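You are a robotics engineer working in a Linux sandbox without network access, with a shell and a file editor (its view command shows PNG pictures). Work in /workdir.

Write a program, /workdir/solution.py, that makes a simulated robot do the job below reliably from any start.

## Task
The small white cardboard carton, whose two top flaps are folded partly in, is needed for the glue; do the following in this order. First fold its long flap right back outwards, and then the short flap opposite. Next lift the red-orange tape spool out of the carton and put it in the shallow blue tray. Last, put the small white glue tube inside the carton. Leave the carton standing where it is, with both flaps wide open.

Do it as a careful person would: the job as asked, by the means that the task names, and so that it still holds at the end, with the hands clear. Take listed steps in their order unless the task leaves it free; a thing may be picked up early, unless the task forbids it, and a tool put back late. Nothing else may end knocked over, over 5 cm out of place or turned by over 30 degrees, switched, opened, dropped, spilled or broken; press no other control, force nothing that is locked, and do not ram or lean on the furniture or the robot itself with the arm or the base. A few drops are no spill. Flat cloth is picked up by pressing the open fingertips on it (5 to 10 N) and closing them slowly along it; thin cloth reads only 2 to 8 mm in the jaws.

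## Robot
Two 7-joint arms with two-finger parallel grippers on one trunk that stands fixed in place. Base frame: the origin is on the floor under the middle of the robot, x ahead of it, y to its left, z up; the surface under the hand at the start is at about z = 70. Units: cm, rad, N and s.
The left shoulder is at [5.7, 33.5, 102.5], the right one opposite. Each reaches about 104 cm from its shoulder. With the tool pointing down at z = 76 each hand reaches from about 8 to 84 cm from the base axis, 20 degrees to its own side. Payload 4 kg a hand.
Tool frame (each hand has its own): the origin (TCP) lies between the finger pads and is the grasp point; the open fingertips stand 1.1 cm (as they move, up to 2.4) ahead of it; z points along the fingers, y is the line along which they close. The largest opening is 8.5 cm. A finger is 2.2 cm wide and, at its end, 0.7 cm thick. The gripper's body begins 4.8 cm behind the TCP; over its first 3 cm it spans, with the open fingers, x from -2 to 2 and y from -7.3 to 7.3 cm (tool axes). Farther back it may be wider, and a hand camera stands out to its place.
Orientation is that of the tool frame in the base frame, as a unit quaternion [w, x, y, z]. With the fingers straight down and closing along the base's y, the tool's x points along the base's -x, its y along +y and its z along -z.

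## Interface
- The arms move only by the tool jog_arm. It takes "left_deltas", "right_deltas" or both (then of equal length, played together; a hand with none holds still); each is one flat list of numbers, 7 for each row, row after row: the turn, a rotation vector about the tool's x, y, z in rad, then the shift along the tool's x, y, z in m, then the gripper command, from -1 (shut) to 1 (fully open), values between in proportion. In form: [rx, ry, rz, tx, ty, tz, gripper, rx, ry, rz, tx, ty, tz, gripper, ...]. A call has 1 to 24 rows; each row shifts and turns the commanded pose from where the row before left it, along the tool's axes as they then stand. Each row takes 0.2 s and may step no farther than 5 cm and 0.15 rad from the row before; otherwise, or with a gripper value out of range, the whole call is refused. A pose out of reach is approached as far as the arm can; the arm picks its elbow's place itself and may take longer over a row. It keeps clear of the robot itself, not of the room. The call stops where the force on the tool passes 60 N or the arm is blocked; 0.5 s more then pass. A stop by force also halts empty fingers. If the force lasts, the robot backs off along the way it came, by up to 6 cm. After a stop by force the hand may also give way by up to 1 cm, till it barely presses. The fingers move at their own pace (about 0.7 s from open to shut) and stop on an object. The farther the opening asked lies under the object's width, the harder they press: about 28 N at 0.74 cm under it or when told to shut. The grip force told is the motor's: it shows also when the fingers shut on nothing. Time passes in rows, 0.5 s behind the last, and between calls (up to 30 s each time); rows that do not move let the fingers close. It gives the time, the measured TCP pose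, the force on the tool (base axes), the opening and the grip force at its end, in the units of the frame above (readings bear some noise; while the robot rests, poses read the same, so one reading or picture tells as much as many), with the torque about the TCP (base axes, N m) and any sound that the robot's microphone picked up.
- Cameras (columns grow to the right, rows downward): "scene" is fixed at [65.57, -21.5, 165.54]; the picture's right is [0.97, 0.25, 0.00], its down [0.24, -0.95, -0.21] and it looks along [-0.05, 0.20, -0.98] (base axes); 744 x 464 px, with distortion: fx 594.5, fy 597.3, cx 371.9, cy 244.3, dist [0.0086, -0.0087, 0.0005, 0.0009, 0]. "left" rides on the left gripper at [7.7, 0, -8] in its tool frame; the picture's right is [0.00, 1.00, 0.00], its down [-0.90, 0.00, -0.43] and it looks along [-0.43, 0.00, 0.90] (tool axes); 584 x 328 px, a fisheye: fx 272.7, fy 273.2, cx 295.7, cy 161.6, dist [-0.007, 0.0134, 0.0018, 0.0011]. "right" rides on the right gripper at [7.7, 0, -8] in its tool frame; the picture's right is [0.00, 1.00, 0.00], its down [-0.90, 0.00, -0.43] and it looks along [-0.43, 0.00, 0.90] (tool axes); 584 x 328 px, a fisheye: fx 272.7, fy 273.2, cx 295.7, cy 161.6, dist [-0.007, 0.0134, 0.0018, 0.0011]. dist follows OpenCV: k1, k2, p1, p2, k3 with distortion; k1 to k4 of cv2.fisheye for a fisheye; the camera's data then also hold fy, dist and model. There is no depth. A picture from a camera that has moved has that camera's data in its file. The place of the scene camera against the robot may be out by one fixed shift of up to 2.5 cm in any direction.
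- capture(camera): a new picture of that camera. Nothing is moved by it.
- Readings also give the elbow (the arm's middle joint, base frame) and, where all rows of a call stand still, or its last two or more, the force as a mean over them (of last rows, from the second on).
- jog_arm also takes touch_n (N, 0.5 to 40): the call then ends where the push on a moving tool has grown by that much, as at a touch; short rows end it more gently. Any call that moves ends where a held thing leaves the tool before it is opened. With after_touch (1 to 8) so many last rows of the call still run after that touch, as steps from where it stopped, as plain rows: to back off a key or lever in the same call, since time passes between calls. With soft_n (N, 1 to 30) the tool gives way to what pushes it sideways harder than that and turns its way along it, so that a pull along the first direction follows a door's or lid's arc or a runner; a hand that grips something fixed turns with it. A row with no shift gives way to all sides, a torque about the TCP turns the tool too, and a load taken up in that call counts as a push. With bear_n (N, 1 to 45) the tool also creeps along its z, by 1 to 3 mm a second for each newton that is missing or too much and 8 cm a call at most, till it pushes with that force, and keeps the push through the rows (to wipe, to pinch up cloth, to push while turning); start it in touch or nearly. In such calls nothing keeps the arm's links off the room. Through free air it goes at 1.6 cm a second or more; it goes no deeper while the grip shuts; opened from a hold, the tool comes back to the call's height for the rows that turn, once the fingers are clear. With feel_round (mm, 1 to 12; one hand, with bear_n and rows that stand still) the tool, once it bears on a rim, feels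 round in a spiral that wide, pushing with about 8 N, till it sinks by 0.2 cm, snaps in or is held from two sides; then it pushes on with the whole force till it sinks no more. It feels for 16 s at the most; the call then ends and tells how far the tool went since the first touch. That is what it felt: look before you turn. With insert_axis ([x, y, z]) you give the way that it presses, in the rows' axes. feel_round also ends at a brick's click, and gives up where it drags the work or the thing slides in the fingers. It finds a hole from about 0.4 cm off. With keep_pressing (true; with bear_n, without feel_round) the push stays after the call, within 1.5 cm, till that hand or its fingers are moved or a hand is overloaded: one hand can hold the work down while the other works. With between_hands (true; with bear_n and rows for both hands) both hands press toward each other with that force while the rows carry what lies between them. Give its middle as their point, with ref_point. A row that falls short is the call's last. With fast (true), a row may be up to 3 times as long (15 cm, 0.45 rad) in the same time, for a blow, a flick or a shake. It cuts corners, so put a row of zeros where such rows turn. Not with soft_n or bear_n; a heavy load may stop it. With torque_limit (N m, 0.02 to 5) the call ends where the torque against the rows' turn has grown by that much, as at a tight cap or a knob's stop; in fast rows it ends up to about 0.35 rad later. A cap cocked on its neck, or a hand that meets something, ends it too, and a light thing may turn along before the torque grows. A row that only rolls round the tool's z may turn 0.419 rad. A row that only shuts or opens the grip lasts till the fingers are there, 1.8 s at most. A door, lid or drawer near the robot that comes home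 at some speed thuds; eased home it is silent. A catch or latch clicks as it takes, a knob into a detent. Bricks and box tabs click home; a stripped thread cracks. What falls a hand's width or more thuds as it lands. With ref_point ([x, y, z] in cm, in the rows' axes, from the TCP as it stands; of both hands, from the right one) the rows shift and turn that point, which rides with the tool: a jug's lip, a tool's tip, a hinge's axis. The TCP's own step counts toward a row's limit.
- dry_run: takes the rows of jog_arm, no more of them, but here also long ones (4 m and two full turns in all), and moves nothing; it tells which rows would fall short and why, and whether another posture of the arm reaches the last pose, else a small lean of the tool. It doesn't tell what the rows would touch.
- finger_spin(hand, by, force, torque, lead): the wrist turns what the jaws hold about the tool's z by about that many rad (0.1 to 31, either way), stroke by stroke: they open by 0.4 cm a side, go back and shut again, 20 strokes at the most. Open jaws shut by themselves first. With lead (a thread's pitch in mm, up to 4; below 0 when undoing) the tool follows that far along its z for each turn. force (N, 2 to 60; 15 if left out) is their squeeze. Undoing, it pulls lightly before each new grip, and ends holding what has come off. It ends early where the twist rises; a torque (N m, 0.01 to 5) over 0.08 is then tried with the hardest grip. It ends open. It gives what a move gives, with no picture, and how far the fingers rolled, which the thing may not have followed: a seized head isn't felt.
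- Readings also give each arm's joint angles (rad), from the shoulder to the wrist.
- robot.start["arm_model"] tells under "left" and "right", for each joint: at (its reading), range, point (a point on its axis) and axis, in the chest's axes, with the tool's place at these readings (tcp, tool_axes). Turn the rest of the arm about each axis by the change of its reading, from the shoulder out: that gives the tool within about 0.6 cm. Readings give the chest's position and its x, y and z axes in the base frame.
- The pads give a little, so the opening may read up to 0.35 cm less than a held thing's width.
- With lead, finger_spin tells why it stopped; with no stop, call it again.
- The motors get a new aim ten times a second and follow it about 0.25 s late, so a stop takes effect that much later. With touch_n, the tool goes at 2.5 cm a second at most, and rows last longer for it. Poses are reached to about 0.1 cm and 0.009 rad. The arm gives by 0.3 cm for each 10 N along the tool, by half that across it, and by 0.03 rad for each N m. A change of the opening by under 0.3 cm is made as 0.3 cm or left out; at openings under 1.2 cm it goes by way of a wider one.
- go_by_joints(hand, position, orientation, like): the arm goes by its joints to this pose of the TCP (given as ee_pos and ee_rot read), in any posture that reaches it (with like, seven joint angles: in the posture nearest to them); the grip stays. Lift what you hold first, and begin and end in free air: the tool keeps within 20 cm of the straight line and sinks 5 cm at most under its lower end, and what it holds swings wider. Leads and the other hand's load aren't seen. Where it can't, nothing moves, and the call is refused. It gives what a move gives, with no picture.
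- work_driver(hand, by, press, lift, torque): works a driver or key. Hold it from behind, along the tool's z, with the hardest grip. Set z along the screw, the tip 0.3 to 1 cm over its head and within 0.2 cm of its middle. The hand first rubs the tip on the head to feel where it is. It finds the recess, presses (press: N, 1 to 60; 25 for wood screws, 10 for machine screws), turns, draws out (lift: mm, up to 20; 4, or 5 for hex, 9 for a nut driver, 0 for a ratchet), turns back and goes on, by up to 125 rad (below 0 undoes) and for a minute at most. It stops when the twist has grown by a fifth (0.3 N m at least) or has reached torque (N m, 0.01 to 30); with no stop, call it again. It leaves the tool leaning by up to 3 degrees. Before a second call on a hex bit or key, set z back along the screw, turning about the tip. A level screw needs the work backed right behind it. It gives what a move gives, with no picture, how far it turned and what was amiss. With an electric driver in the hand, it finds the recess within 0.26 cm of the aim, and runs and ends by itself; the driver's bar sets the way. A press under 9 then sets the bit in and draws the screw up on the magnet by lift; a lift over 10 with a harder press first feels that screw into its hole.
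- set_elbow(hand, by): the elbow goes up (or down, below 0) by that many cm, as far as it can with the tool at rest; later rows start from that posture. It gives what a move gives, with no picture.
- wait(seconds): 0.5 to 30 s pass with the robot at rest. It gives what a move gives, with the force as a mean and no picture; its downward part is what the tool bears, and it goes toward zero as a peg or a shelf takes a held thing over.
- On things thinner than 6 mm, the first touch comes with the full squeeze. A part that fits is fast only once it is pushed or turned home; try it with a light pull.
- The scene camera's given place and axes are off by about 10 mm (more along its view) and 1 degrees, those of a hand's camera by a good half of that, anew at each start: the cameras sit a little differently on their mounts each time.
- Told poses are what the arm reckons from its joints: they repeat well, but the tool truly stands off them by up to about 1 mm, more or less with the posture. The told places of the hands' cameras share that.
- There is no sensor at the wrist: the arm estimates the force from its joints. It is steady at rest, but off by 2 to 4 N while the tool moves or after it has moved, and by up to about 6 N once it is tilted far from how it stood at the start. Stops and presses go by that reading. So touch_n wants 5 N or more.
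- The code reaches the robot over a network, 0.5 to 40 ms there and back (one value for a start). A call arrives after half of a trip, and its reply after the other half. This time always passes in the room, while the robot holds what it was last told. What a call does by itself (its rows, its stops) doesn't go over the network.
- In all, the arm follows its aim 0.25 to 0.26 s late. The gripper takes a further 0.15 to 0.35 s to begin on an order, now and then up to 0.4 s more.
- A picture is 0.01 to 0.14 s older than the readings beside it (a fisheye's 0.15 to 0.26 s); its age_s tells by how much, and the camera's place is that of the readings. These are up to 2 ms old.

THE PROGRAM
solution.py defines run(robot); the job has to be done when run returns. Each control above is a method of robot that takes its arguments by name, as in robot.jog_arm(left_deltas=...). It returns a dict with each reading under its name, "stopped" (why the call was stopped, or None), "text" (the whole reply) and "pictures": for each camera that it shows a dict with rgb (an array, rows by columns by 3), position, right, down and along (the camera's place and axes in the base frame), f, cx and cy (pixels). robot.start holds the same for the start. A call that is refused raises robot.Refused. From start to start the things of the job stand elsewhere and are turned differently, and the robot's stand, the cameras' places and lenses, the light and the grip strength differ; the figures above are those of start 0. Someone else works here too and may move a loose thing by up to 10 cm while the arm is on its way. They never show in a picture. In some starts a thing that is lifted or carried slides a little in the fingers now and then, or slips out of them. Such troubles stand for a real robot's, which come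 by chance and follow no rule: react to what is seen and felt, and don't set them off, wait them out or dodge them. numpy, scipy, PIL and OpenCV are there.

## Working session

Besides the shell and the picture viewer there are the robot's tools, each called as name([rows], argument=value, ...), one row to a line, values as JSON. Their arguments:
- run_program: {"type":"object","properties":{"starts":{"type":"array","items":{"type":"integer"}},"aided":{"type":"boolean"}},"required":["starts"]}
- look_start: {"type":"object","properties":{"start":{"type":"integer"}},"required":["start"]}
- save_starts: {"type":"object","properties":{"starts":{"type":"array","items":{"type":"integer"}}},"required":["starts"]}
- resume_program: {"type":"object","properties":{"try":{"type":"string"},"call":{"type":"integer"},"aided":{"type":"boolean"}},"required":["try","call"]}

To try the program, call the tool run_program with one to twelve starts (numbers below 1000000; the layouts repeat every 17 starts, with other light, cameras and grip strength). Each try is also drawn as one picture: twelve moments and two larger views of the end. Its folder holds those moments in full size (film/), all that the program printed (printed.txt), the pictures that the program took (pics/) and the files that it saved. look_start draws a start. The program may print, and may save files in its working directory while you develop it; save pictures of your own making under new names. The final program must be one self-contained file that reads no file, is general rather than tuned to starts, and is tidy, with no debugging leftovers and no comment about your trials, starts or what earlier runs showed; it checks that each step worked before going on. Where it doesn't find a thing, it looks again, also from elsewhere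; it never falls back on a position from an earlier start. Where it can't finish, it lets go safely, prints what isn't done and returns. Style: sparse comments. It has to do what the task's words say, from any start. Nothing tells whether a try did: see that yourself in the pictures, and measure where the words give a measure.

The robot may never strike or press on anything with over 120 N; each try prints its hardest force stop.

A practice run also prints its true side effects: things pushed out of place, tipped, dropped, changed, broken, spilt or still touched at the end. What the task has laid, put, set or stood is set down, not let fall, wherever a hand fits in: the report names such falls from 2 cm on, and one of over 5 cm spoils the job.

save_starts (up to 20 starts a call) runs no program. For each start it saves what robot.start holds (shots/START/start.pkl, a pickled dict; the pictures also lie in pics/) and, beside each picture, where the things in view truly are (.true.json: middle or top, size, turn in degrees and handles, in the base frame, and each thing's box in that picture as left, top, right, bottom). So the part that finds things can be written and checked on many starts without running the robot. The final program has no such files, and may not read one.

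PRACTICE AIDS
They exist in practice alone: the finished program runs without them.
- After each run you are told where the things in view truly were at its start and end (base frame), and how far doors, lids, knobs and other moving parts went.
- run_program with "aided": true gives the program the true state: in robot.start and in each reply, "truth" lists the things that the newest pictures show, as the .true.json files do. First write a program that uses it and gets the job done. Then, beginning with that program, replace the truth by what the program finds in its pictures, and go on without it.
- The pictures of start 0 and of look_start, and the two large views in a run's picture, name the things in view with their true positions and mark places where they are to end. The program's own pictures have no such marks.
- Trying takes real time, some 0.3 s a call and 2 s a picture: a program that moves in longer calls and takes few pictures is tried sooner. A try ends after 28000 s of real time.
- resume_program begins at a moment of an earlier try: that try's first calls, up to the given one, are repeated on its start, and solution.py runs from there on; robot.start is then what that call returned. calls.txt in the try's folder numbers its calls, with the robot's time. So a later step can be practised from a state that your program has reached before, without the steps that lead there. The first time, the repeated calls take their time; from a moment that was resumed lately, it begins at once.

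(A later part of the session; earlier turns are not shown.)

View /workdir/runs/055_start260118/film.png

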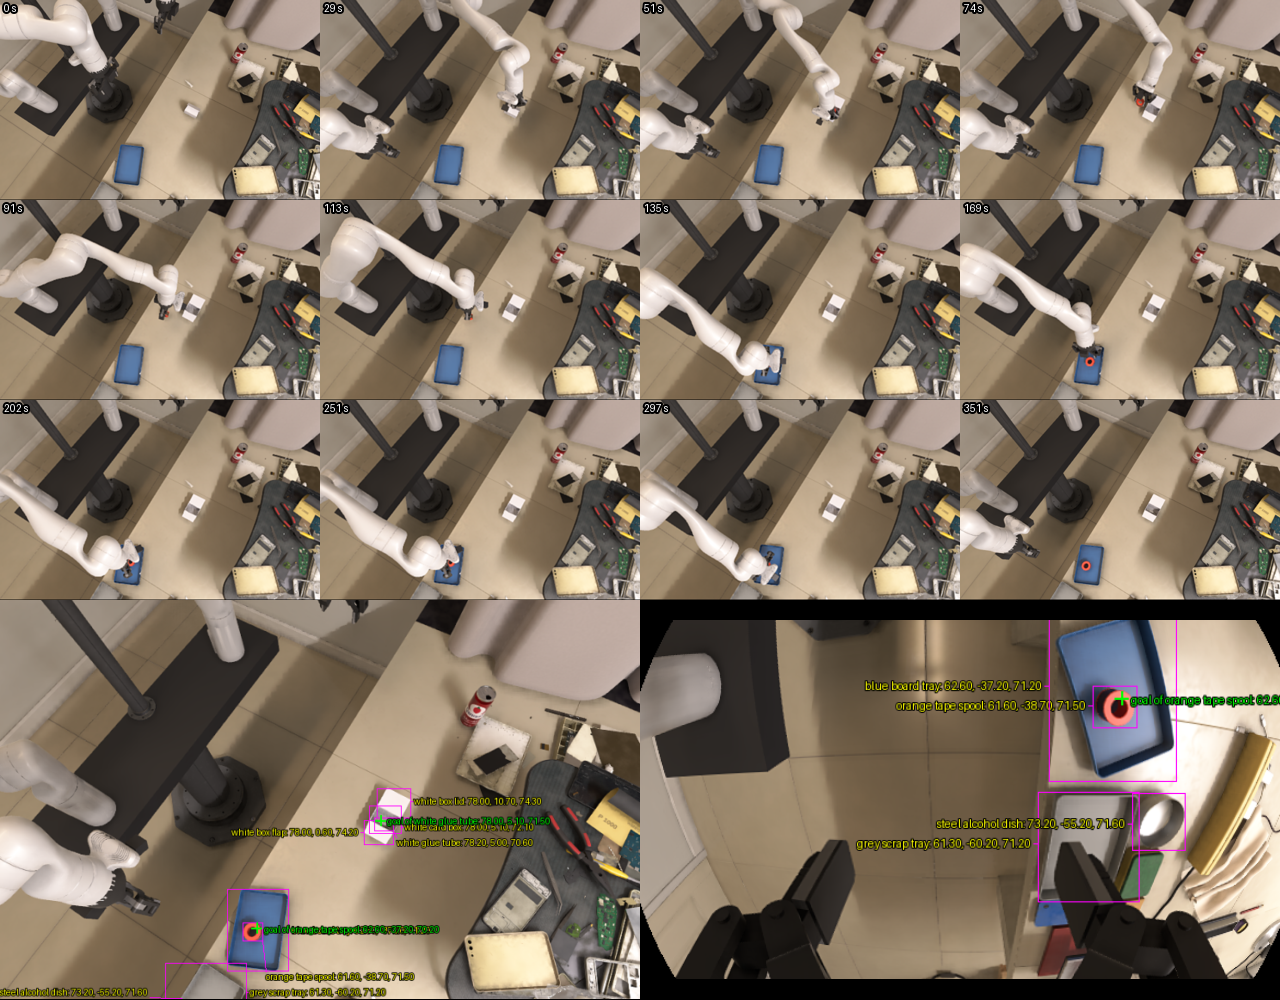

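View /workdir/runs/055_start260124/film.png

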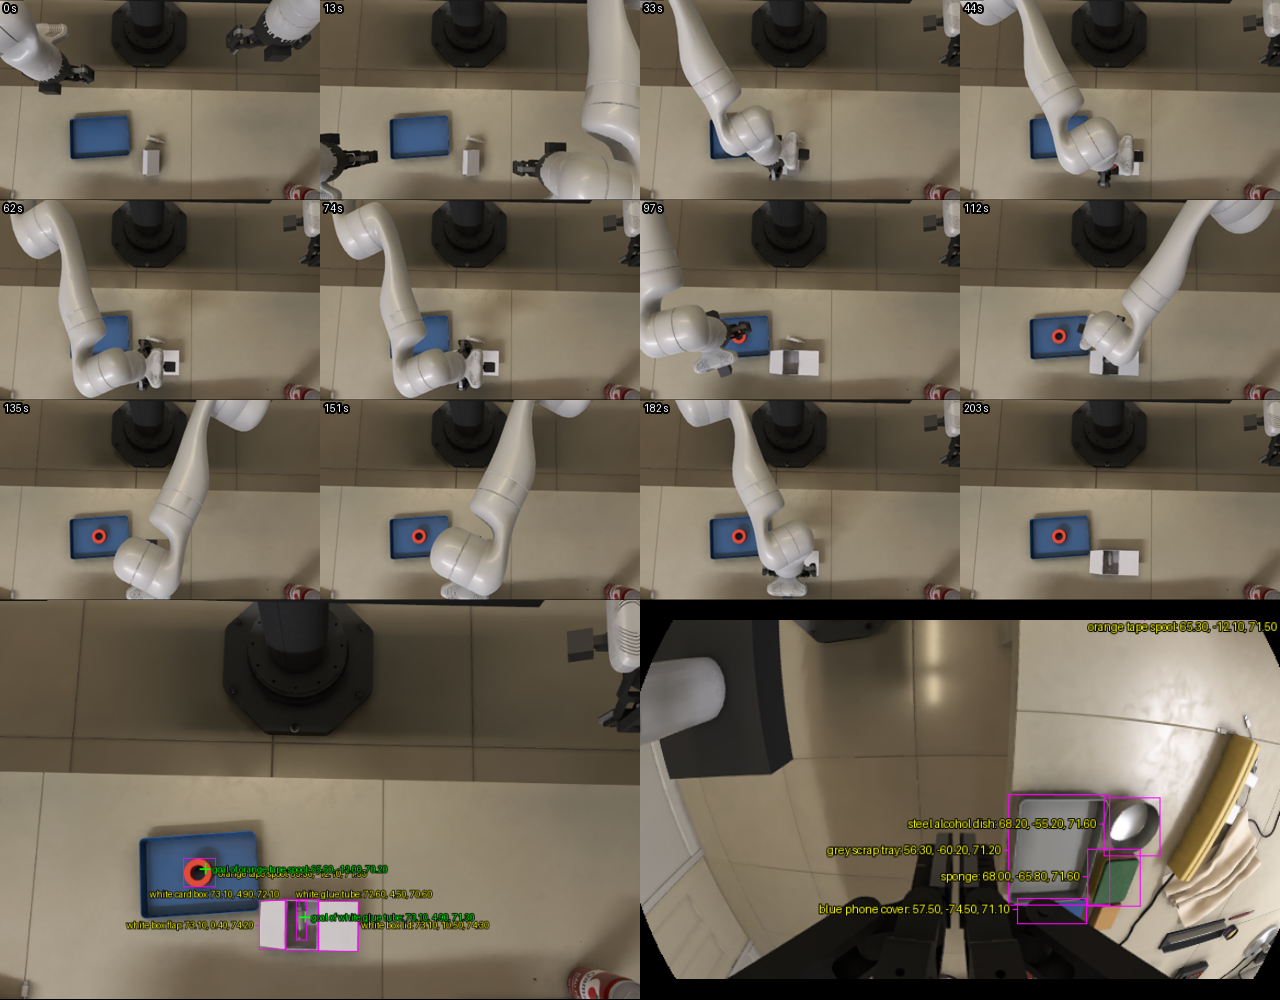

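```bash
cd /workdir && ls runs/055_start260118/pics | tr '\n' ' '; echo; awk '{print substr($0,1,110)}' runs/055_start260118/calls.txt | sed -n '60,215p' | grep -n -E "capture|bear" | head -60; cat dev/mont.py
```

```text
000_left.json 000_left.png 000_right.json 000_right.png 000_scene.json 000_scene.png 005_left.json 005_left.png 010_right.json 010_right.png 015_left.json 015_left.png 020_left.json 020_left.png 027_left.json 027_left.png 031_left.json 031_left.png 038_left.json 038_left.png 042_left.json 042_left.png 063_left.json 063_left.png 071_right.json 071_right.png 084_right.json 084_right.png 090_right.json 090_right.png 100_right.json 100_right.png 108_right.json 108_right.png 117_right.json 117_right.png 120_right.json 120_right.png 126_right.json 126_right.png 132_right.json 132_right.png 137_right.json 137_right.png 149_right.json 149_right.png 155_right.json 155_right.png 160_right.json 160_right.png 166_right.json 166_right.png 171_right.json 171_right.png 185_right.json 185_right.png 190_right.json 190_right.png 196_right.json 196_right.png 201_right.json 201_right.png 207_right.json 207_right.png 216_right.json 216_right.png 219_right.json 219_right.png 228_right.json 228_right.png 237_right.json 237_right.png 241_right.json 241_right.png 246_left.json 246_left.png 250_left.json 250_left.png 263_left.json 263_left.png 272_left.json 272_left.png 
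9:68 105.5 s capture
14:73 110.7 s capture
22:81 125.1 s capture
29:88 133.5 s capture
36:95 143.3 s capture
39:98 146.5 s capture
44:103 153.0 s capture
49:108 161.0 s capture
54:113 167.7 s capture
64:123 182.3 s capture
69:128 189.7 s capture
74:133 196.2 s capture
79:138 204.2 s capture
84:143 210.7 s capture
96:155 226.5 s capture
101:160 233.7 s capture
106:165 240.1 s capture
111:170 249.6 s capture
116:175 255.8 s capture
124:183 269.2 s capture
127:186 271.6 s capture
135:194 281.4 s capture
144:203 295.1 s capture
147:206 297.8 s capture
152:211 311.4 s capture
155:214 316.4 s capture
import sys
from PIL import Image, ImageDraw
out=sys.argv[1]; cols=int(sys.argv[2]); sc=float(sys.argv[3]); fs=sys.argv[4:]
ims=[Image.open(f).convert('RGB') for f in fs]
ims=[i.resize((int(i.width*sc),int(i.height*sc)),Image.LANCZOS) for i in ims]
w=max(i.width for i in ims);h=max(i.height for i in ims)
W=Image.new('RGB',(w*cols,h*((len(ims)+cols-1)//cols)))
for k,i in enumerate(ims):
    ImageDraw.Draw(i).text((4,4),'/'.join(fs[k].split('/')[-3:]),fill=(255,255,0))
    W.paste(i,(w*(k%cols),h*(k//cols)))
W.save(out)
```

```bash
cd /workdir && P=runs/055_start260118/pics; python3 dev/mont.py /tmp/m.png 4 0.7 $(for n in 063_left 071_right 084_right 090_right 100_right 108_right 117_right 120_right 126_right 132_right 137_right 149_right 155_right 160_right 166_right 171_right 185_right 190_right 196_right 201_right 207_right 216_right 219_right 228_right 237_right 241_right; do echo $P/$n.png; done)
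```

```text
(no output)
```

View /tmp/m.png

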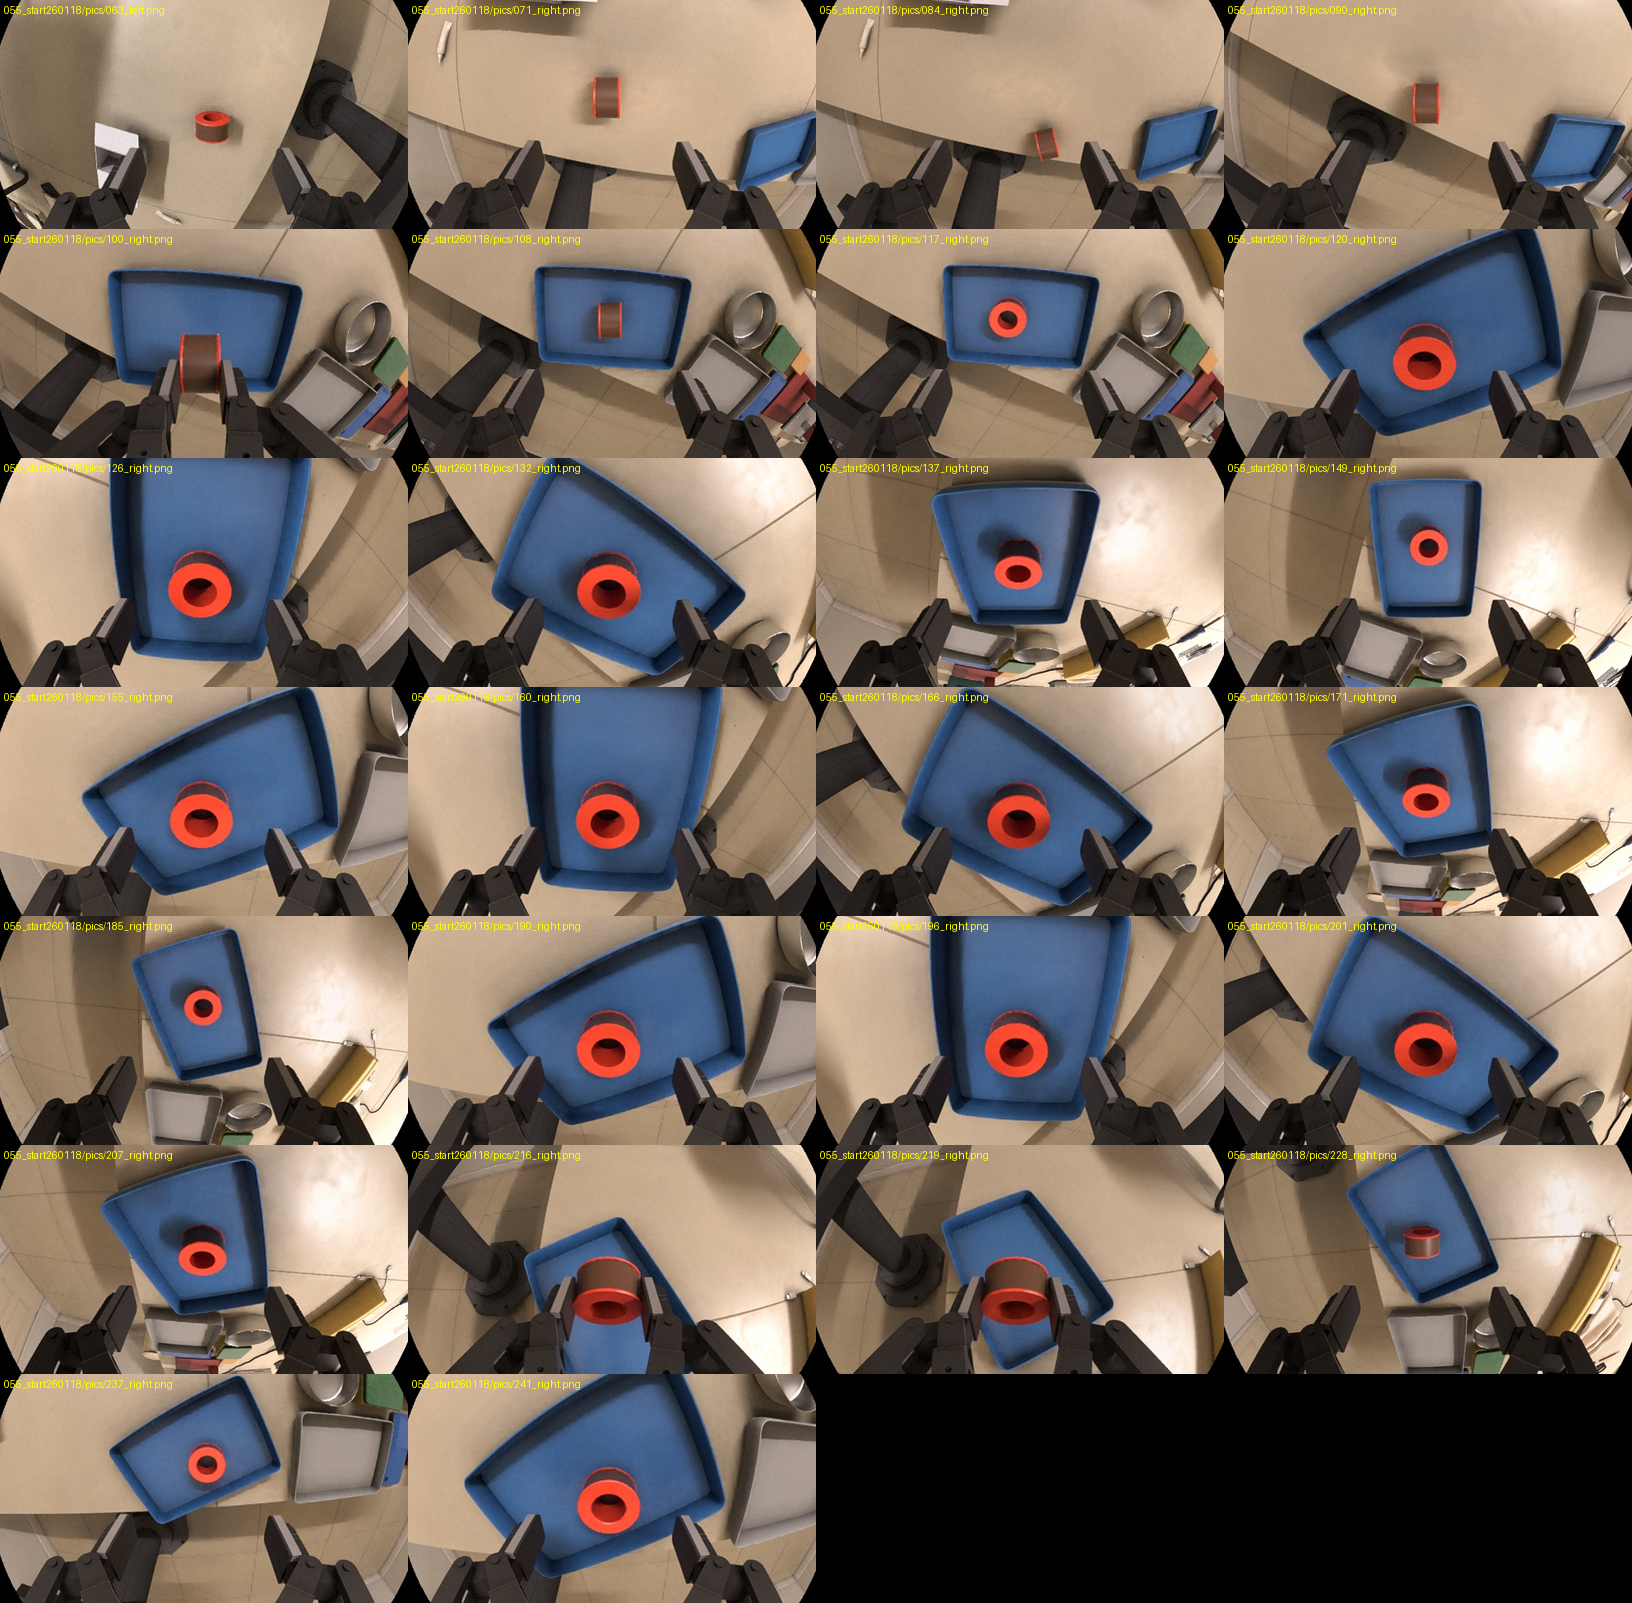

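```bash
cd /workdir && cp solution.py dev/solution_055.py && cp -r src dev/src_bak8
```

```text
(no output)
```

run_program(starts=[310001,310002,310003,310004,310005,310006,310007,310008,310009,310010,310011,310012])

```text
start 310001: the program ran to its end; ended at 149 s after 99 calls; force stops 0; side effects: none; picture: runs/056_start310001/film.png
truly, at the start (base frame, cm): white box lid middle [73.0, -4.3, 76.8], turned to 125.0 degrees (shut 175.0, open 0.0); white box flap middle [73.0, -6.4, 75.9], turned to -125.0 degrees (shut -170.0, open 0.0); orange tape spool middle [73.0, -5.0, 71.4], turned -90.0 degrees; board tray top [62.8, -38.5, 70.2], turned 17.0 degrees; white glue tube middle [59.0, 12.3, 70.5], turned 14.0 degrees; white card box middle [73.0, -5.0, 72.1], turned 0.0 degrees; blue board tray middle [62.8, -38.5, 71.2], turned 17.0 degrees
truly, at the end (base frame, cm): white box lid middle [73.0, 0.6, 74.1], turned to -0.0 degrees (shut 175.0, open 0.0); white box flap middle [73.0, -9.5, 74.1], turned to 0.0 degrees (shut -170.0, open 0.0); orange tape spool middle [63.0, -38.4, 71.5], turned -90.0 degrees; board tray top [62.8, -38.5, 70.2], turned 17.0 degrees; white glue tube middle [72.6, -4.9, 70.6], turned -3.0 degrees; white card box middle [73.0, -5.0, 72.1], turned 0.0 degrees; blue board tray middle [62.8, -38.5, 71.2], turned 17.0 degrees; grey scrap tray middle [56.3, -70.2, 71.2], turned -90.0 degrees; steel alcohol dish middle [68.2, -65.2, 71.6], turned -90.0 degrees
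truly, parts that move: white box lid turns from 175 (shut) to 0 (open) degrees: 125 at the start, -0 to 125 on the way, -0 at the end; white box flap turns from -170 (shut) to 0 (open) degrees: -125 at the start, -125 to 0 on the way, 0 at the end
The job is done.

start 310002: the program ran to its end; ended at 137 s after 89 calls; force stops 0; side effects: none; picture: runs/056_start310002/film.png
truly, at the start (base frame, cm): white box lid middle [73.0, 5.7, 76.8], turned to 125.0 degrees (shut 175.0, open 0.0); white box flap middle [73.0, 3.6, 75.9], turned to -125.0 degrees (shut -170.0, open 0.0); orange tape spool middle [73.0, 5.0, 71.4], turned -90.0 degrees; board tray top [65.6, -12.0, 70.2], turned 95.0 degrees; white glue tube middle [66.1, 6.1, 70.5], turned 74.0 degrees; white card box middle [73.0, 5.0, 72.1], turned 0.0 degrees; blue board tray middle [65.6, -12.0, 71.2], turned 95.0 degrees; empty red can middle [81.6, 50.4, 76.8], turned -132.0 degrees; white backlight panel middle [91.7, 37.6, 71.3], turned -128.0 degrees; small ivory phone shell middle [92.9, 35.1, 70.9], turned -95.0 degrees
truly, at the end (base frame, cm): white box lid middle [73.0, 10.6, 74.3], turned to 3.5 degrees (shut 175.0, open 0.0); white box flap middle [73.1, 0.4, 74.3], turned to -5.2 degrees (shut -170.0, open 0.0); orange tape spool middle [65.4, -12.1, 71.5], turned -161.0 degrees; board tray top [65.6, -12.0, 70.2], turned 95.0 degrees; white glue tube middle [73.0, 5.0, 70.6], turned -179.0 degrees; white card box middle [73.0, 5.0, 72.1], turned 0.0 degrees; grey scrap tray middle [56.3, -60.2, 71.2], turned -90.0 degrees; steel alcohol dish middle [68.2, -55.2, 71.6], turned -90.0 degrees; sponge middle [68.0, -65.8, 71.6]
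truly, parts that move: white box lid turns from 175 (shut) to 0 (open) degrees: 125 at the start, 3.5 to 125 on the way, 3.5 at the end; white box flap turns from -170 (shut) to 0 (open) degrees: -125 at the start, -125 to -5.2 on the way, -5.2 at the end; pliers handle turns from 0 (shut) to 38 (open) degrees: 0 at the start, 0 to 0 on the way, 0 at the end
The job is done.

start 310003: the program ran to its end; ended at 174 s after 121 calls; force stops 0; side effects: none; picture: runs/056_start310003/film.png
truly, at the start (base frame, cm): white box lid middle [68.0, 0.7, 76.8], turned to 125.0 degrees (shut 175.0, open 0.0); white box flap middle [68.0, -1.4, 75.9], turned to -125.0 degrees (shut -170.0, open 0.0); orange tape spool middle [68.0, 0.0, 71.4], turned -90.0 degrees; board tray top [69.2, -30.8, 70.2], turned 153.0 degrees; white glue tube middle [52.0, 22.7, 70.5], turned -29.0 degrees; white card box middle [68.0, 0.0, 72.1], turned 0.0 degrees; blue board tray middle [69.2, -30.8, 71.2], turned 153.0 degrees; empty red can middle [76.6, 45.4, 76.8], turned -132.0 degrees
truly, at the end (base frame, cm): white box lid middle [67.9, 5.6, 74.2], turned to 1.3 degrees (shut 175.0, open 0.0); white box flap middle [67.9, -4.6, 74.2], turned to -0.7 degrees (shut -170.0, open 0.0); orange tape spool middle [69.0, -31.2, 71.5], turned -90.0 degrees; board tray top [69.2, -30.8, 70.2], turned 153.0 degrees; white glue tube middle [67.8, -0.1, 70.6], turned 1.0 degrees; white card box middle [67.9, -0.1, 72.1], turned 0.0 degrees; grey scrap tray middle [51.3, -65.2, 71.2], turned -90.0 degrees; steel alcohol dish middle [63.2, -60.2, 71.6], turned -90.0 degrees; blue board tray middle [69.2, -30.8, 71.2], turned 153.0 degrees; empty red can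 middle [76.6, 45.4, 76.8], turned -132.0 degrees; sponge middle [63.0, -70.8, 71.6]
truly, parts that move: white box lid turns from 175 (shut) to 0 (open) degrees: 125 at the start, 1.3 to 125 on the way, 1.3 at the end; white box flap turns from -170 (shut) to 0 (open) degrees: -125 at the start, -125 to -0.7 on the way, -0.7 at the end; pliers handle turns from 0 (shut) to 38 (open) degrees: 0 at the start, 0 to 0 on the way, 0 at the end; near board catch slides from 0 (shut) to 1 (open) mm: -0 at the start, -0 to -0 on the way, -0 at the end
The job is done.

start 310004: the program ran to its end; ended at 124 s after 83 calls; force stops 0; side effects: none; picture: runs/056_start310004/film.png
truly, at the start (base frame, cm): white box lid middle [68.0, -4.3, 76.8], turned to 125.0 degrees (shut 175.0, open 0.0); white box flap middle [68.0, -6.4, 75.9], turned to -125.0 degrees (shut -170.0, open 0.0); orange tape spool middle [68.0, -5.0, 71.4], turned -90.0 degrees; board tray top [52.5, -31.1, 70.2], turned 122.0 degrees; white glue tube middle [49.8, 25.6, 70.5], turned -15.0 degrees; white card box middle [68.0, -5.0, 72.1], turned 0.0 degrees; blue board tray middle [52.5, -31.1, 71.2], turned 122.0 degrees; empty red can middle [76.6, 40.4, 76.8], turned -132.0 degrees
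truly, at the end (base frame, cm): white box lid middle [67.9, 0.6, 74.3], turned to 2.8 degrees (shut 175.0, open 0.0); white box flap middle [68.0, -9.6, 74.2], turned to -2.5 degrees (shut -170.0, open 0.0); orange tape spool middle [52.6, -30.6, 71.5], turned -90.0 degrees; board tray top [52.5, -31.1, 70.2], turned 122.0 degrees; white glue tube middle [67.8, -5.2, 70.6], turned 1.0 degrees; white card box middle [68.0, -5.1, 72.1], turned 0.0 degrees; blue board tray middle [52.5, -31.1, 71.2], turned 122.0 degrees; grey scrap tray middle [51.3, -70.2, 71.2], turned -90.0 degrees; empty red can middle [76.6, 40.4, 76.8], turned -132.0 degrees; steel alcohol dish middle [63.2, -65.2, 71.6], turned -90.0 degrees
truly, parts that move: white box lid turns from 175 (shut) to 0 (open) degrees: 125 at the start, 2.8 to 125 on the way, 2.8 at the end; white box flap turns from -170 (shut) to 0 (open) degrees: -125 at the start, -125 to -2.5 on the way, -2.5 at the end
The job is done.

start 310005: the program ran to its end; ended at 135 s after 87 calls; force stops 0; side effects: none; picture: runs/056_start310005/film.png
truly, at the start (base frame, cm): white box lid middle [73.0, 0.7, 76.8], turned to 125.0 degrees (shut 175.0, open 0.0); white box flap middle [73.0, -1.4, 75.9], turned to -125.0 degrees (shut -170.0, open 0.0); orange tape spool middle [73.0, 0.0, 71.4], turned -90.0 degrees; board tray top [65.7, -31.3, 70.2], turned 131.0 degrees; white glue tube middle [62.6, 6.4, 70.5], turned -134.0 degrees; white card box middle [73.0, 0.0, 72.1], turned 0.0 degrees; blue board tray middle [65.7, -31.3, 71.2], turned 131.0 degrees
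truly, at the end (base frame, cm): white box lid middle [73.0, 5.6, 74.2], turned to 1.1 degrees (shut 175.0, open 0.0); white box flap middle [73.0, -4.5, 74.2], turned to -1.0 degrees (shut -170.0, open 0.0); orange tape spool middle [65.4, -31.5, 71.5], turned 180.0 degrees; board tray top [65.7, -31.3, 70.2], turned 131.0 degrees; white glue tube middle [73.1, -0.1, 70.6], turned 179.0 degrees; white card box middle [73.0, 0.0, 72.1], turned 0.0 degrees; blue board tray middle [65.7, -31.3, 71.2], turned 131.0 degrees; grey scrap tray middle [56.3, -65.2, 71.2], turned -90.0 degrees; steel alcohol dish middle [68.2, -60.2, 71.6], turned -90.0 degrees
truly, parts that move: white box lid turns from 175 (shut) to 0 (open) degrees: 125 at the start, 1.1 to 125 on the way, 1.1 at the end; white box flap turns from -170 (shut) to 0 (open) degrees: -125 at the start, -125 to -1 on the way, -1 at the end; pliers handle turns from 0 (shut) to 38 (open) degrees: 0 at the start, 0 to 0 on the way, 0 at the end
The job is done.

start 310006: the program ran to its end; ended at 167 s after 116 calls; force stops 0; side effects: none; picture: runs/056_start310006/film.png
truly, at the start (base frame, cm): white box lid middle [68.0, 0.7, 76.8], turned to 125.0 degrees (shut 175.0, open 0.0); white box flap middle [68.0, -1.4, 75.9], turned to -125.0 degrees (shut -170.0, open 0.0); orange tape spool middle [68.0, 0.0, 71.4], turned -90.0 degrees; board tray top [61.9, -19.1, 70.2], turned -63.0 degrees; white glue tube middle [67.2, 23.7, 70.5], turned -59.0 degrees; white card box middle [68.0, 0.0, 72.1], turned 0.0 degrees; blue board tray middle [61.9, -19.1, 71.2], turned -63.0 degrees; empty red can middle [76.6, 45.4, 76.8], turned -132.0 degrees
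truly, at the end (base frame, cm): white box lid middle [68.1, 5.6, 74.2], turned to 2.0 degrees (shut 175.0, open 0.0); white box flap middle [68.1, -4.6, 74.2], turned to -2.5 degrees (shut -170.0, open 0.0); orange tape spool middle [62.6, -19.1, 71.5], turned -90.0 degrees; board tray top [61.9, -19.1, 70.2], turned -63.0 degrees; white glue tube middle [68.0, 0.0, 70.6], turned 0.0 degrees; white card box middle [68.1, -0.1, 72.1], turned 0.0 degrees; grey scrap tray middle [51.3, -65.2, 71.2], turned -90.0 degrees; steel alcohol dish middle [63.2, -60.2, 71.6], turned -90.0 degrees; blue board tray middle [61.9, -19.1, 71.2], turned -63.0 degrees; empty red can middle [76.6, 45.4, 76.8], turned -132.0 degrees; sponge middle [63.0, -70.8, 71.6]
truly, parts that move: white box lid turns from 175 (shut) to 0 (open) degrees: 125 at the start, 2 to 125 on the way, 2 at the end; white box flap turns from -170 (shut) to 0 (open) degrees: -125 at the start, -125 to -2.5 on the way, -2.5 at the end; curved tweezers arm turns from 0 (shut) to 4 (open) degrees: -0 at the start, -0 to -0 on the way, -0 at the end
The job is done.

start 310007: the program ran to its end; ended at 128 s after 84 calls; force stops 0; side effects: none; picture: runs/056_start310007/film.png
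truly, at the start (base frame, cm): white box lid middle [73.0, -4.3, 76.8], turned to 125.0 degrees (shut 175.0, open 0.0); white box flap middle [73.0, -6.4, 75.9], turned to -125.0 degrees (shut -170.0, open 0.0); orange tape spool middle [73.0, -5.0, 71.4], turned -90.0 degrees; board tray top [61.7, -48.3, 70.2], turned -71.0 degrees; white glue tube middle [67.4, 7.0, 70.5], turned 15.0 degrees; white card box middle [73.0, -5.0, 72.1], turned 0.0 degrees; blue board tray middle [61.7, -48.3, 71.2], turned -71.0 degrees; empty red can middle [81.6, 40.4, 76.8], turned -132.0 degrees
truly, at the end (base frame, cm): white box lid middle [73.0, 0.5, 74.3], turned to 2.2 degrees (shut 175.0, open 0.0); white box flap middle [73.1, -9.6, 74.1], turned to 0.0 degrees (shut -170.0, open 0.0); orange tape spool middle [62.0, -48.6, 71.5], turned -90.0 degrees; board tray top [61.7, -48.3, 70.2], turned -71.0 degrees; white glue tube middle [73.0, -5.1, 70.6], turned -1.0 degrees; white card box middle [73.1, -5.1, 72.1], turned 0.0 degrees; blue board tray middle [61.7, -48.3, 71.2], turned -71.0 degrees; grey scrap tray middle [56.3, -70.2, 71.2], turned -90.0 degrees; steel alcohol dish middle [68.2, -65.2, 71.6], turned -90.0 degrees
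truly, parts that move: white box lid turns from 175 (shut) to 0 (open) degrees: 125 at the start, 2.2 to 125 on the way, 2.2 at the end; white box flap turns from -170 (shut) to 0 (open) degrees: -125 at the start, -125 to 0 on the way, 0 at the end
The job is done.

start 310008: the program ran to its end; ended at 167 s after 110 calls; force stops 0; side effects: none; picture: runs/056_start310008/film.png
truly, at the start (base frame, cm): white box lid middle [78.0, 5.7, 76.8], turned to 125.0 degrees (shut 175.0, open 0.0); white box flap middle [78.0, 3.6, 75.9], turned to -125.0 degrees (shut -170.0, open 0.0); orange tape spool middle [78.0, 5.0, 71.4], turned -90.0 degrees; board tray top [77.5, -15.7, 70.2], turned 97.0 degrees; white glue tube middle [69.5, 22.3, 70.5], turned -62.0 degrees; white card box middle [78.0, 5.0, 72.1], turned 0.0 degrees; blue board tray middle [77.5, -15.7, 71.2], turned 97.0 degrees
truly, at the end (base frame, cm): white box lid middle [77.9, 10.7, 74.2], turned to 0.6 degrees (shut 175.0, open 0.0); white box flap middle [77.9, 0.5, 74.2], turned to -1.2 degrees (shut -170.0, open 0.0); orange tape spool middle [77.3, -15.9, 71.5], turned -34.0 degrees; board tray top [77.5, -15.7, 70.2], turned 97.0 degrees; white glue tube middle [77.8, 5.2, 70.6], turned 2.0 degrees; white card box middle [77.9, 5.0, 72.1], turned 0.0 degrees; grey scrap tray middle [61.3, -60.2, 71.2], turned -90.0 degrees; steel alcohol dish middle [73.2, -55.2, 71.6], turned -90.0 degrees
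truly, parts that move: white box lid turns from 175 (shut) to 0 (open) degrees: 125 at the start, 0.6 to 125 on the way, 0.6 at the end; white box flap turns from -170 (shut) to 0 (open) degrees: -125 at the start, -125 to -1.2 on the way, -1.2 at the end; pliers handle turns from 0 (shut) to 38 (open) degrees: 0 at the start, 0 to 0 on the way, 0 at the end
The job is done.

start 310009: the program ran to its end; ended at 128 s after 86 calls; force stops 0; side effects: none; picture: runs/056_start310009/film.png
truly, at the start (base frame, cm): white box lid middle [73.0, -4.3, 76.8], turned to 125.0 degrees (shut 175.0, open 0.0); white box flap middle [73.0, -6.4, 75.9], turned to -125.0 degrees (shut -170.0, open 0.0); orange tape spool middle [73.0, -5.0, 71.4], turned -90.0 degrees; board tray top [59.9, -42.7, 70.2], turned -48.0 degrees; white glue tube middle [57.9, 20.5, 70.5], turned -38.0 degrees; white card box middle [73.0, -5.0, 72.1], turned 0.0 degrees; blue board tray middle [59.9, -42.7, 71.2], turned -48.0 degrees
truly, at the end (base frame, cm): white box lid middle [72.9, 0.6, 74.3], turned to 2.6 degrees (shut 175.0, open 0.0); white box flap middle [73.0, -9.6, 74.2], turned to -1.3 degrees (shut -170.0, open 0.0); orange tape spool middle [60.0, -42.6, 71.5], turned -90.0 degrees; board tray top [59.9, -42.7, 70.2], turned -48.0 degrees; white glue tube middle [72.9, -5.2, 70.6], turned -1.0 degrees; white card box middle [72.9, -5.1, 72.1], turned 0.0 degrees; blue board tray middle [59.9, -42.7, 71.2], turned -48.0 degrees; grey scrap tray middle [56.3, -70.2, 71.2], turned -90.0 degrees; steel alcohol dish middle [68.2, -65.2, 71.6], turned -90.0 degrees
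truly, parts that move: white box lid turns from 175 (shut) to 0 (open) degrees: 125 at the start, 2.6 to 125 on the way, 2.6 at the end; white box flap turns from -170 (shut) to 0 (open) degrees: -125 at the start, -125 to -1.3 on the way, -1.3 at the end; pliers handle turns from 0 (shut) to 38 (open) degrees: 0 at the start, 0 to 0 on the way, 0 at the end; near board catch slides from 0 (shut) to 1 (open) mm: -0 at the start, -0 to -0 on the way, -0 at the end
The job is done.

start 310010: the program ran to its end; ended at 152 s after 98 calls; force stops 0; side effects: none; picture: runs/056_start310010/film.png
truly, at the start (base frame, cm): white box lid middle [73.0, -4.3, 76.8], turned to 125.0 degrees (shut 175.0, open 0.0); white box flap middle [73.0, -6.4, 75.9], turned to -125.0 degrees (shut -170.0, open 0.0); orange tape spool middle [73.0, -5.0, 71.4], turned -90.0 degrees; board tray top [59.7, -35.9, 70.2], turned -176.0 degrees; white glue tube middle [58.8, 15.5, 70.5], turned 176.0 degrees; white card box middle [73.0, -5.0, 72.1], turned 0.0 degrees; blue board tray middle [59.7, -35.9, 71.2], turned -176.0 degrees
truly, at the end (base frame, cm): white box lid middle [73.0, 0.6, 74.2], turned to 1.5 degrees (shut 175.0, open 0.0); white box flap middle [73.0, -9.6, 74.1], turned to 0.0 degrees (shut -170.0, open 0.0); orange tape spool middle [60.0, -36.1, 71.5], turned -90.0 degrees; board tray top [59.7, -35.9, 70.2], turned -176.0 degrees; white glue tube middle [73.1, -5.2, 70.6], turned -179.0 degrees; white card box middle [73.0, -5.1, 72.1], turned 0.0 degrees; blue board tray middle [59.7, -35.9, 71.2], turned -176.0 degrees; grey scrap tray middle [56.3, -70.2, 71.2], turned -90.0 degrees; steel alcohol dish middle [68.2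, -65.2, 71.6], turned -90.0 degrees
truly, parts that move: white box lid turns from 175 (shut) to 0 (open) degrees: 125 at the start, 1.5 to 125 on the way, 1.5 at the end; white box flap turns from -170 (shut) to 0 (open) degrees: -125 at the start, -125 to 0 on the way, 0 at the end; pliers handle turns from 0 (shut) to 38 (open) degrees: 0 at the start, 0 to 0 on the way, 0 at the end
The job is done.

start 310011: the program ran to its end; ended at 159 s after 109 calls; force stops 0; side effects: none; picture: runs/056_start310011/film.png
truly, at the start (base frame, cm): white box lid middle [68.0, -4.3, 76.8], turned to 125.0 degrees (shut 175.0, open 0.0); white box flap middle [68.0, -6.4, 75.9], turned to -125.0 degrees (shut -170.0, open 0.0); orange tape spool middle [68.0, -5.0, 71.4], turned -90.0 degrees; board tray top [52.7, -38.1, 70.2], turned -142.0 degrees; white glue tube middle [54.8, 36.8, 70.5], turned 91.0 degrees; white card box middle [68.0, -5.0, 72.1], turned 0.0 degrees; blue board tray middle [52.7, -38.1, 71.2], turned -142.0 degrees; empty red can middle [76.6, 40.4, 76.8], turned -132.0 degrees
truly, at the end (base frame, cm): white box lid middle [68.1, 0.6, 74.3], turned to 3.1 degrees (shut 175.0, open 0.0); white box flap middle [68.1, -9.5, 74.2], turned to -2.5 degrees (shut -170.0, open 0.0); orange tape spool middle [52.6, -38.1, 71.5], turned -90.0 degrees; board tray top [52.7, -38.1, 70.2], turned -142.0 degrees; white glue tube middle [67.8, -4.9, 70.6], turned 3.0 degrees; white card box middle [68.1, -5.0, 72.1], turned 0.0 degrees; blue board tray middle [52.7, -38.1, 71.2], turned -142.0 degrees; grey scrap tray middle [51.3, -70.2, 71.2], turned -90.0 degrees; empty red can middle [76.6, 40.4, 76.8], turned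 -132.0 degrees; steel alcohol dish middle [63.2, -65.2, 71.6], turned -90.0 degrees
truly, parts that move: white box lid turns from 175 (shut) to 0 (open) degrees: 125 at the start, 3.1 to 125 on the way, 3.1 at the end; white box flap turns from -170 (shut) to 0 (open) degrees: -125 at the start, -125 to -2.5 on the way, -2.5 at the end; pliers handle turns from 0 (shut) to 38 (open) degrees: 0 at the start, 0 to 0 on the way, 0 at the end
The job is done.

start 310012: the program ran to its end; ended at 136 s after 89 calls; force stops 0; side effects: none; picture: runs/056_start310012/film.png
truly, at the start (base frame, cm): white box lid middle [73.0, -4.3, 76.8], turned to 125.0 degrees (shut 175.0, open 0.0); white box flap middle [73.0, -6.4, 75.9], turned to -125.0 degrees (shut -170.0, open 0.0); orange tape spool middle [73.0, -5.0, 71.4], turned -90.0 degrees; board tray top [71.9, -19.3, 70.2], turned 15.0 degrees; white glue tube middle [66.3, 31.3, 70.5], turned -103.0 degrees; white card box middle [73.0, -5.0, 72.1], turned 0.0 degrees; blue board tray middle [71.9, -19.3, 71.2], turned 15.0 degrees; empty red can middle [81.6, 40.4, 76.8], turned -132.0 degrees
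truly, at the end (base frame, cm): white box lid middle [73.0, 0.6, 74.2], turned to 0.5 degrees (shut 175.0, open 0.0); white box flap middle [73.0, -9.6, 74.2], turned to -0.4 degrees (shut -170.0, open 0.0); orange tape spool middle [72.0, -19.1, 71.5], turned -90.0 degrees; board tray top [71.9, -19.3, 70.2], turned 15.0 degrees; white glue tube middle [73.1, -5.1, 70.6], turned 179.0 degrees; white card box middle [73.0, -5.1, 72.1], turned 0.0 degrees; grey scrap tray middle [56.3, -70.2, 71.2], turned -90.0 degrees; steel alcohol dish middle [68.2, -65.2, 71.6], turned -90.0 degrees; empty red can middle [81.6, 40.4, 76.8], turned -132.0 degrees
truly, parts that move: white box lid turns from 175 (shut) to 0 (open) degrees: 125 at the start, 0.5 to 125 on the way, 0.5 at the end; white box flap turns from -170 (shut) to 0 (open) degrees: -125 at the start, -125 to -0.4 on the way, -0.4 at the end; pliers handle turns from 0 (shut) to 38 (open) degrees: 0 at the start, 0 to 0 on the way, 0 at the end; foil tape tail turns from 0 (shut) to 100 (open) degrees: -0.2 at the start, -0.2 to -0.2 on the way, -0.2 at the end; foil tape tail turns from 0 (shut) to 100 (open) degrees: -0.2 at the start, -0.2 to -0.2 on the way, -0.2 at the end; foil tape tail turns from 0 (shut) to 100 (open) degrees: 0.2 at the start, 0.2 to 0.2 on the way, 0.2 at the end; curved tweezers arm turns from 0 (shut) to 4 (open) degrees: -0 at the start, -0 to -0 on the way, -0 at the end
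The job is done.
```

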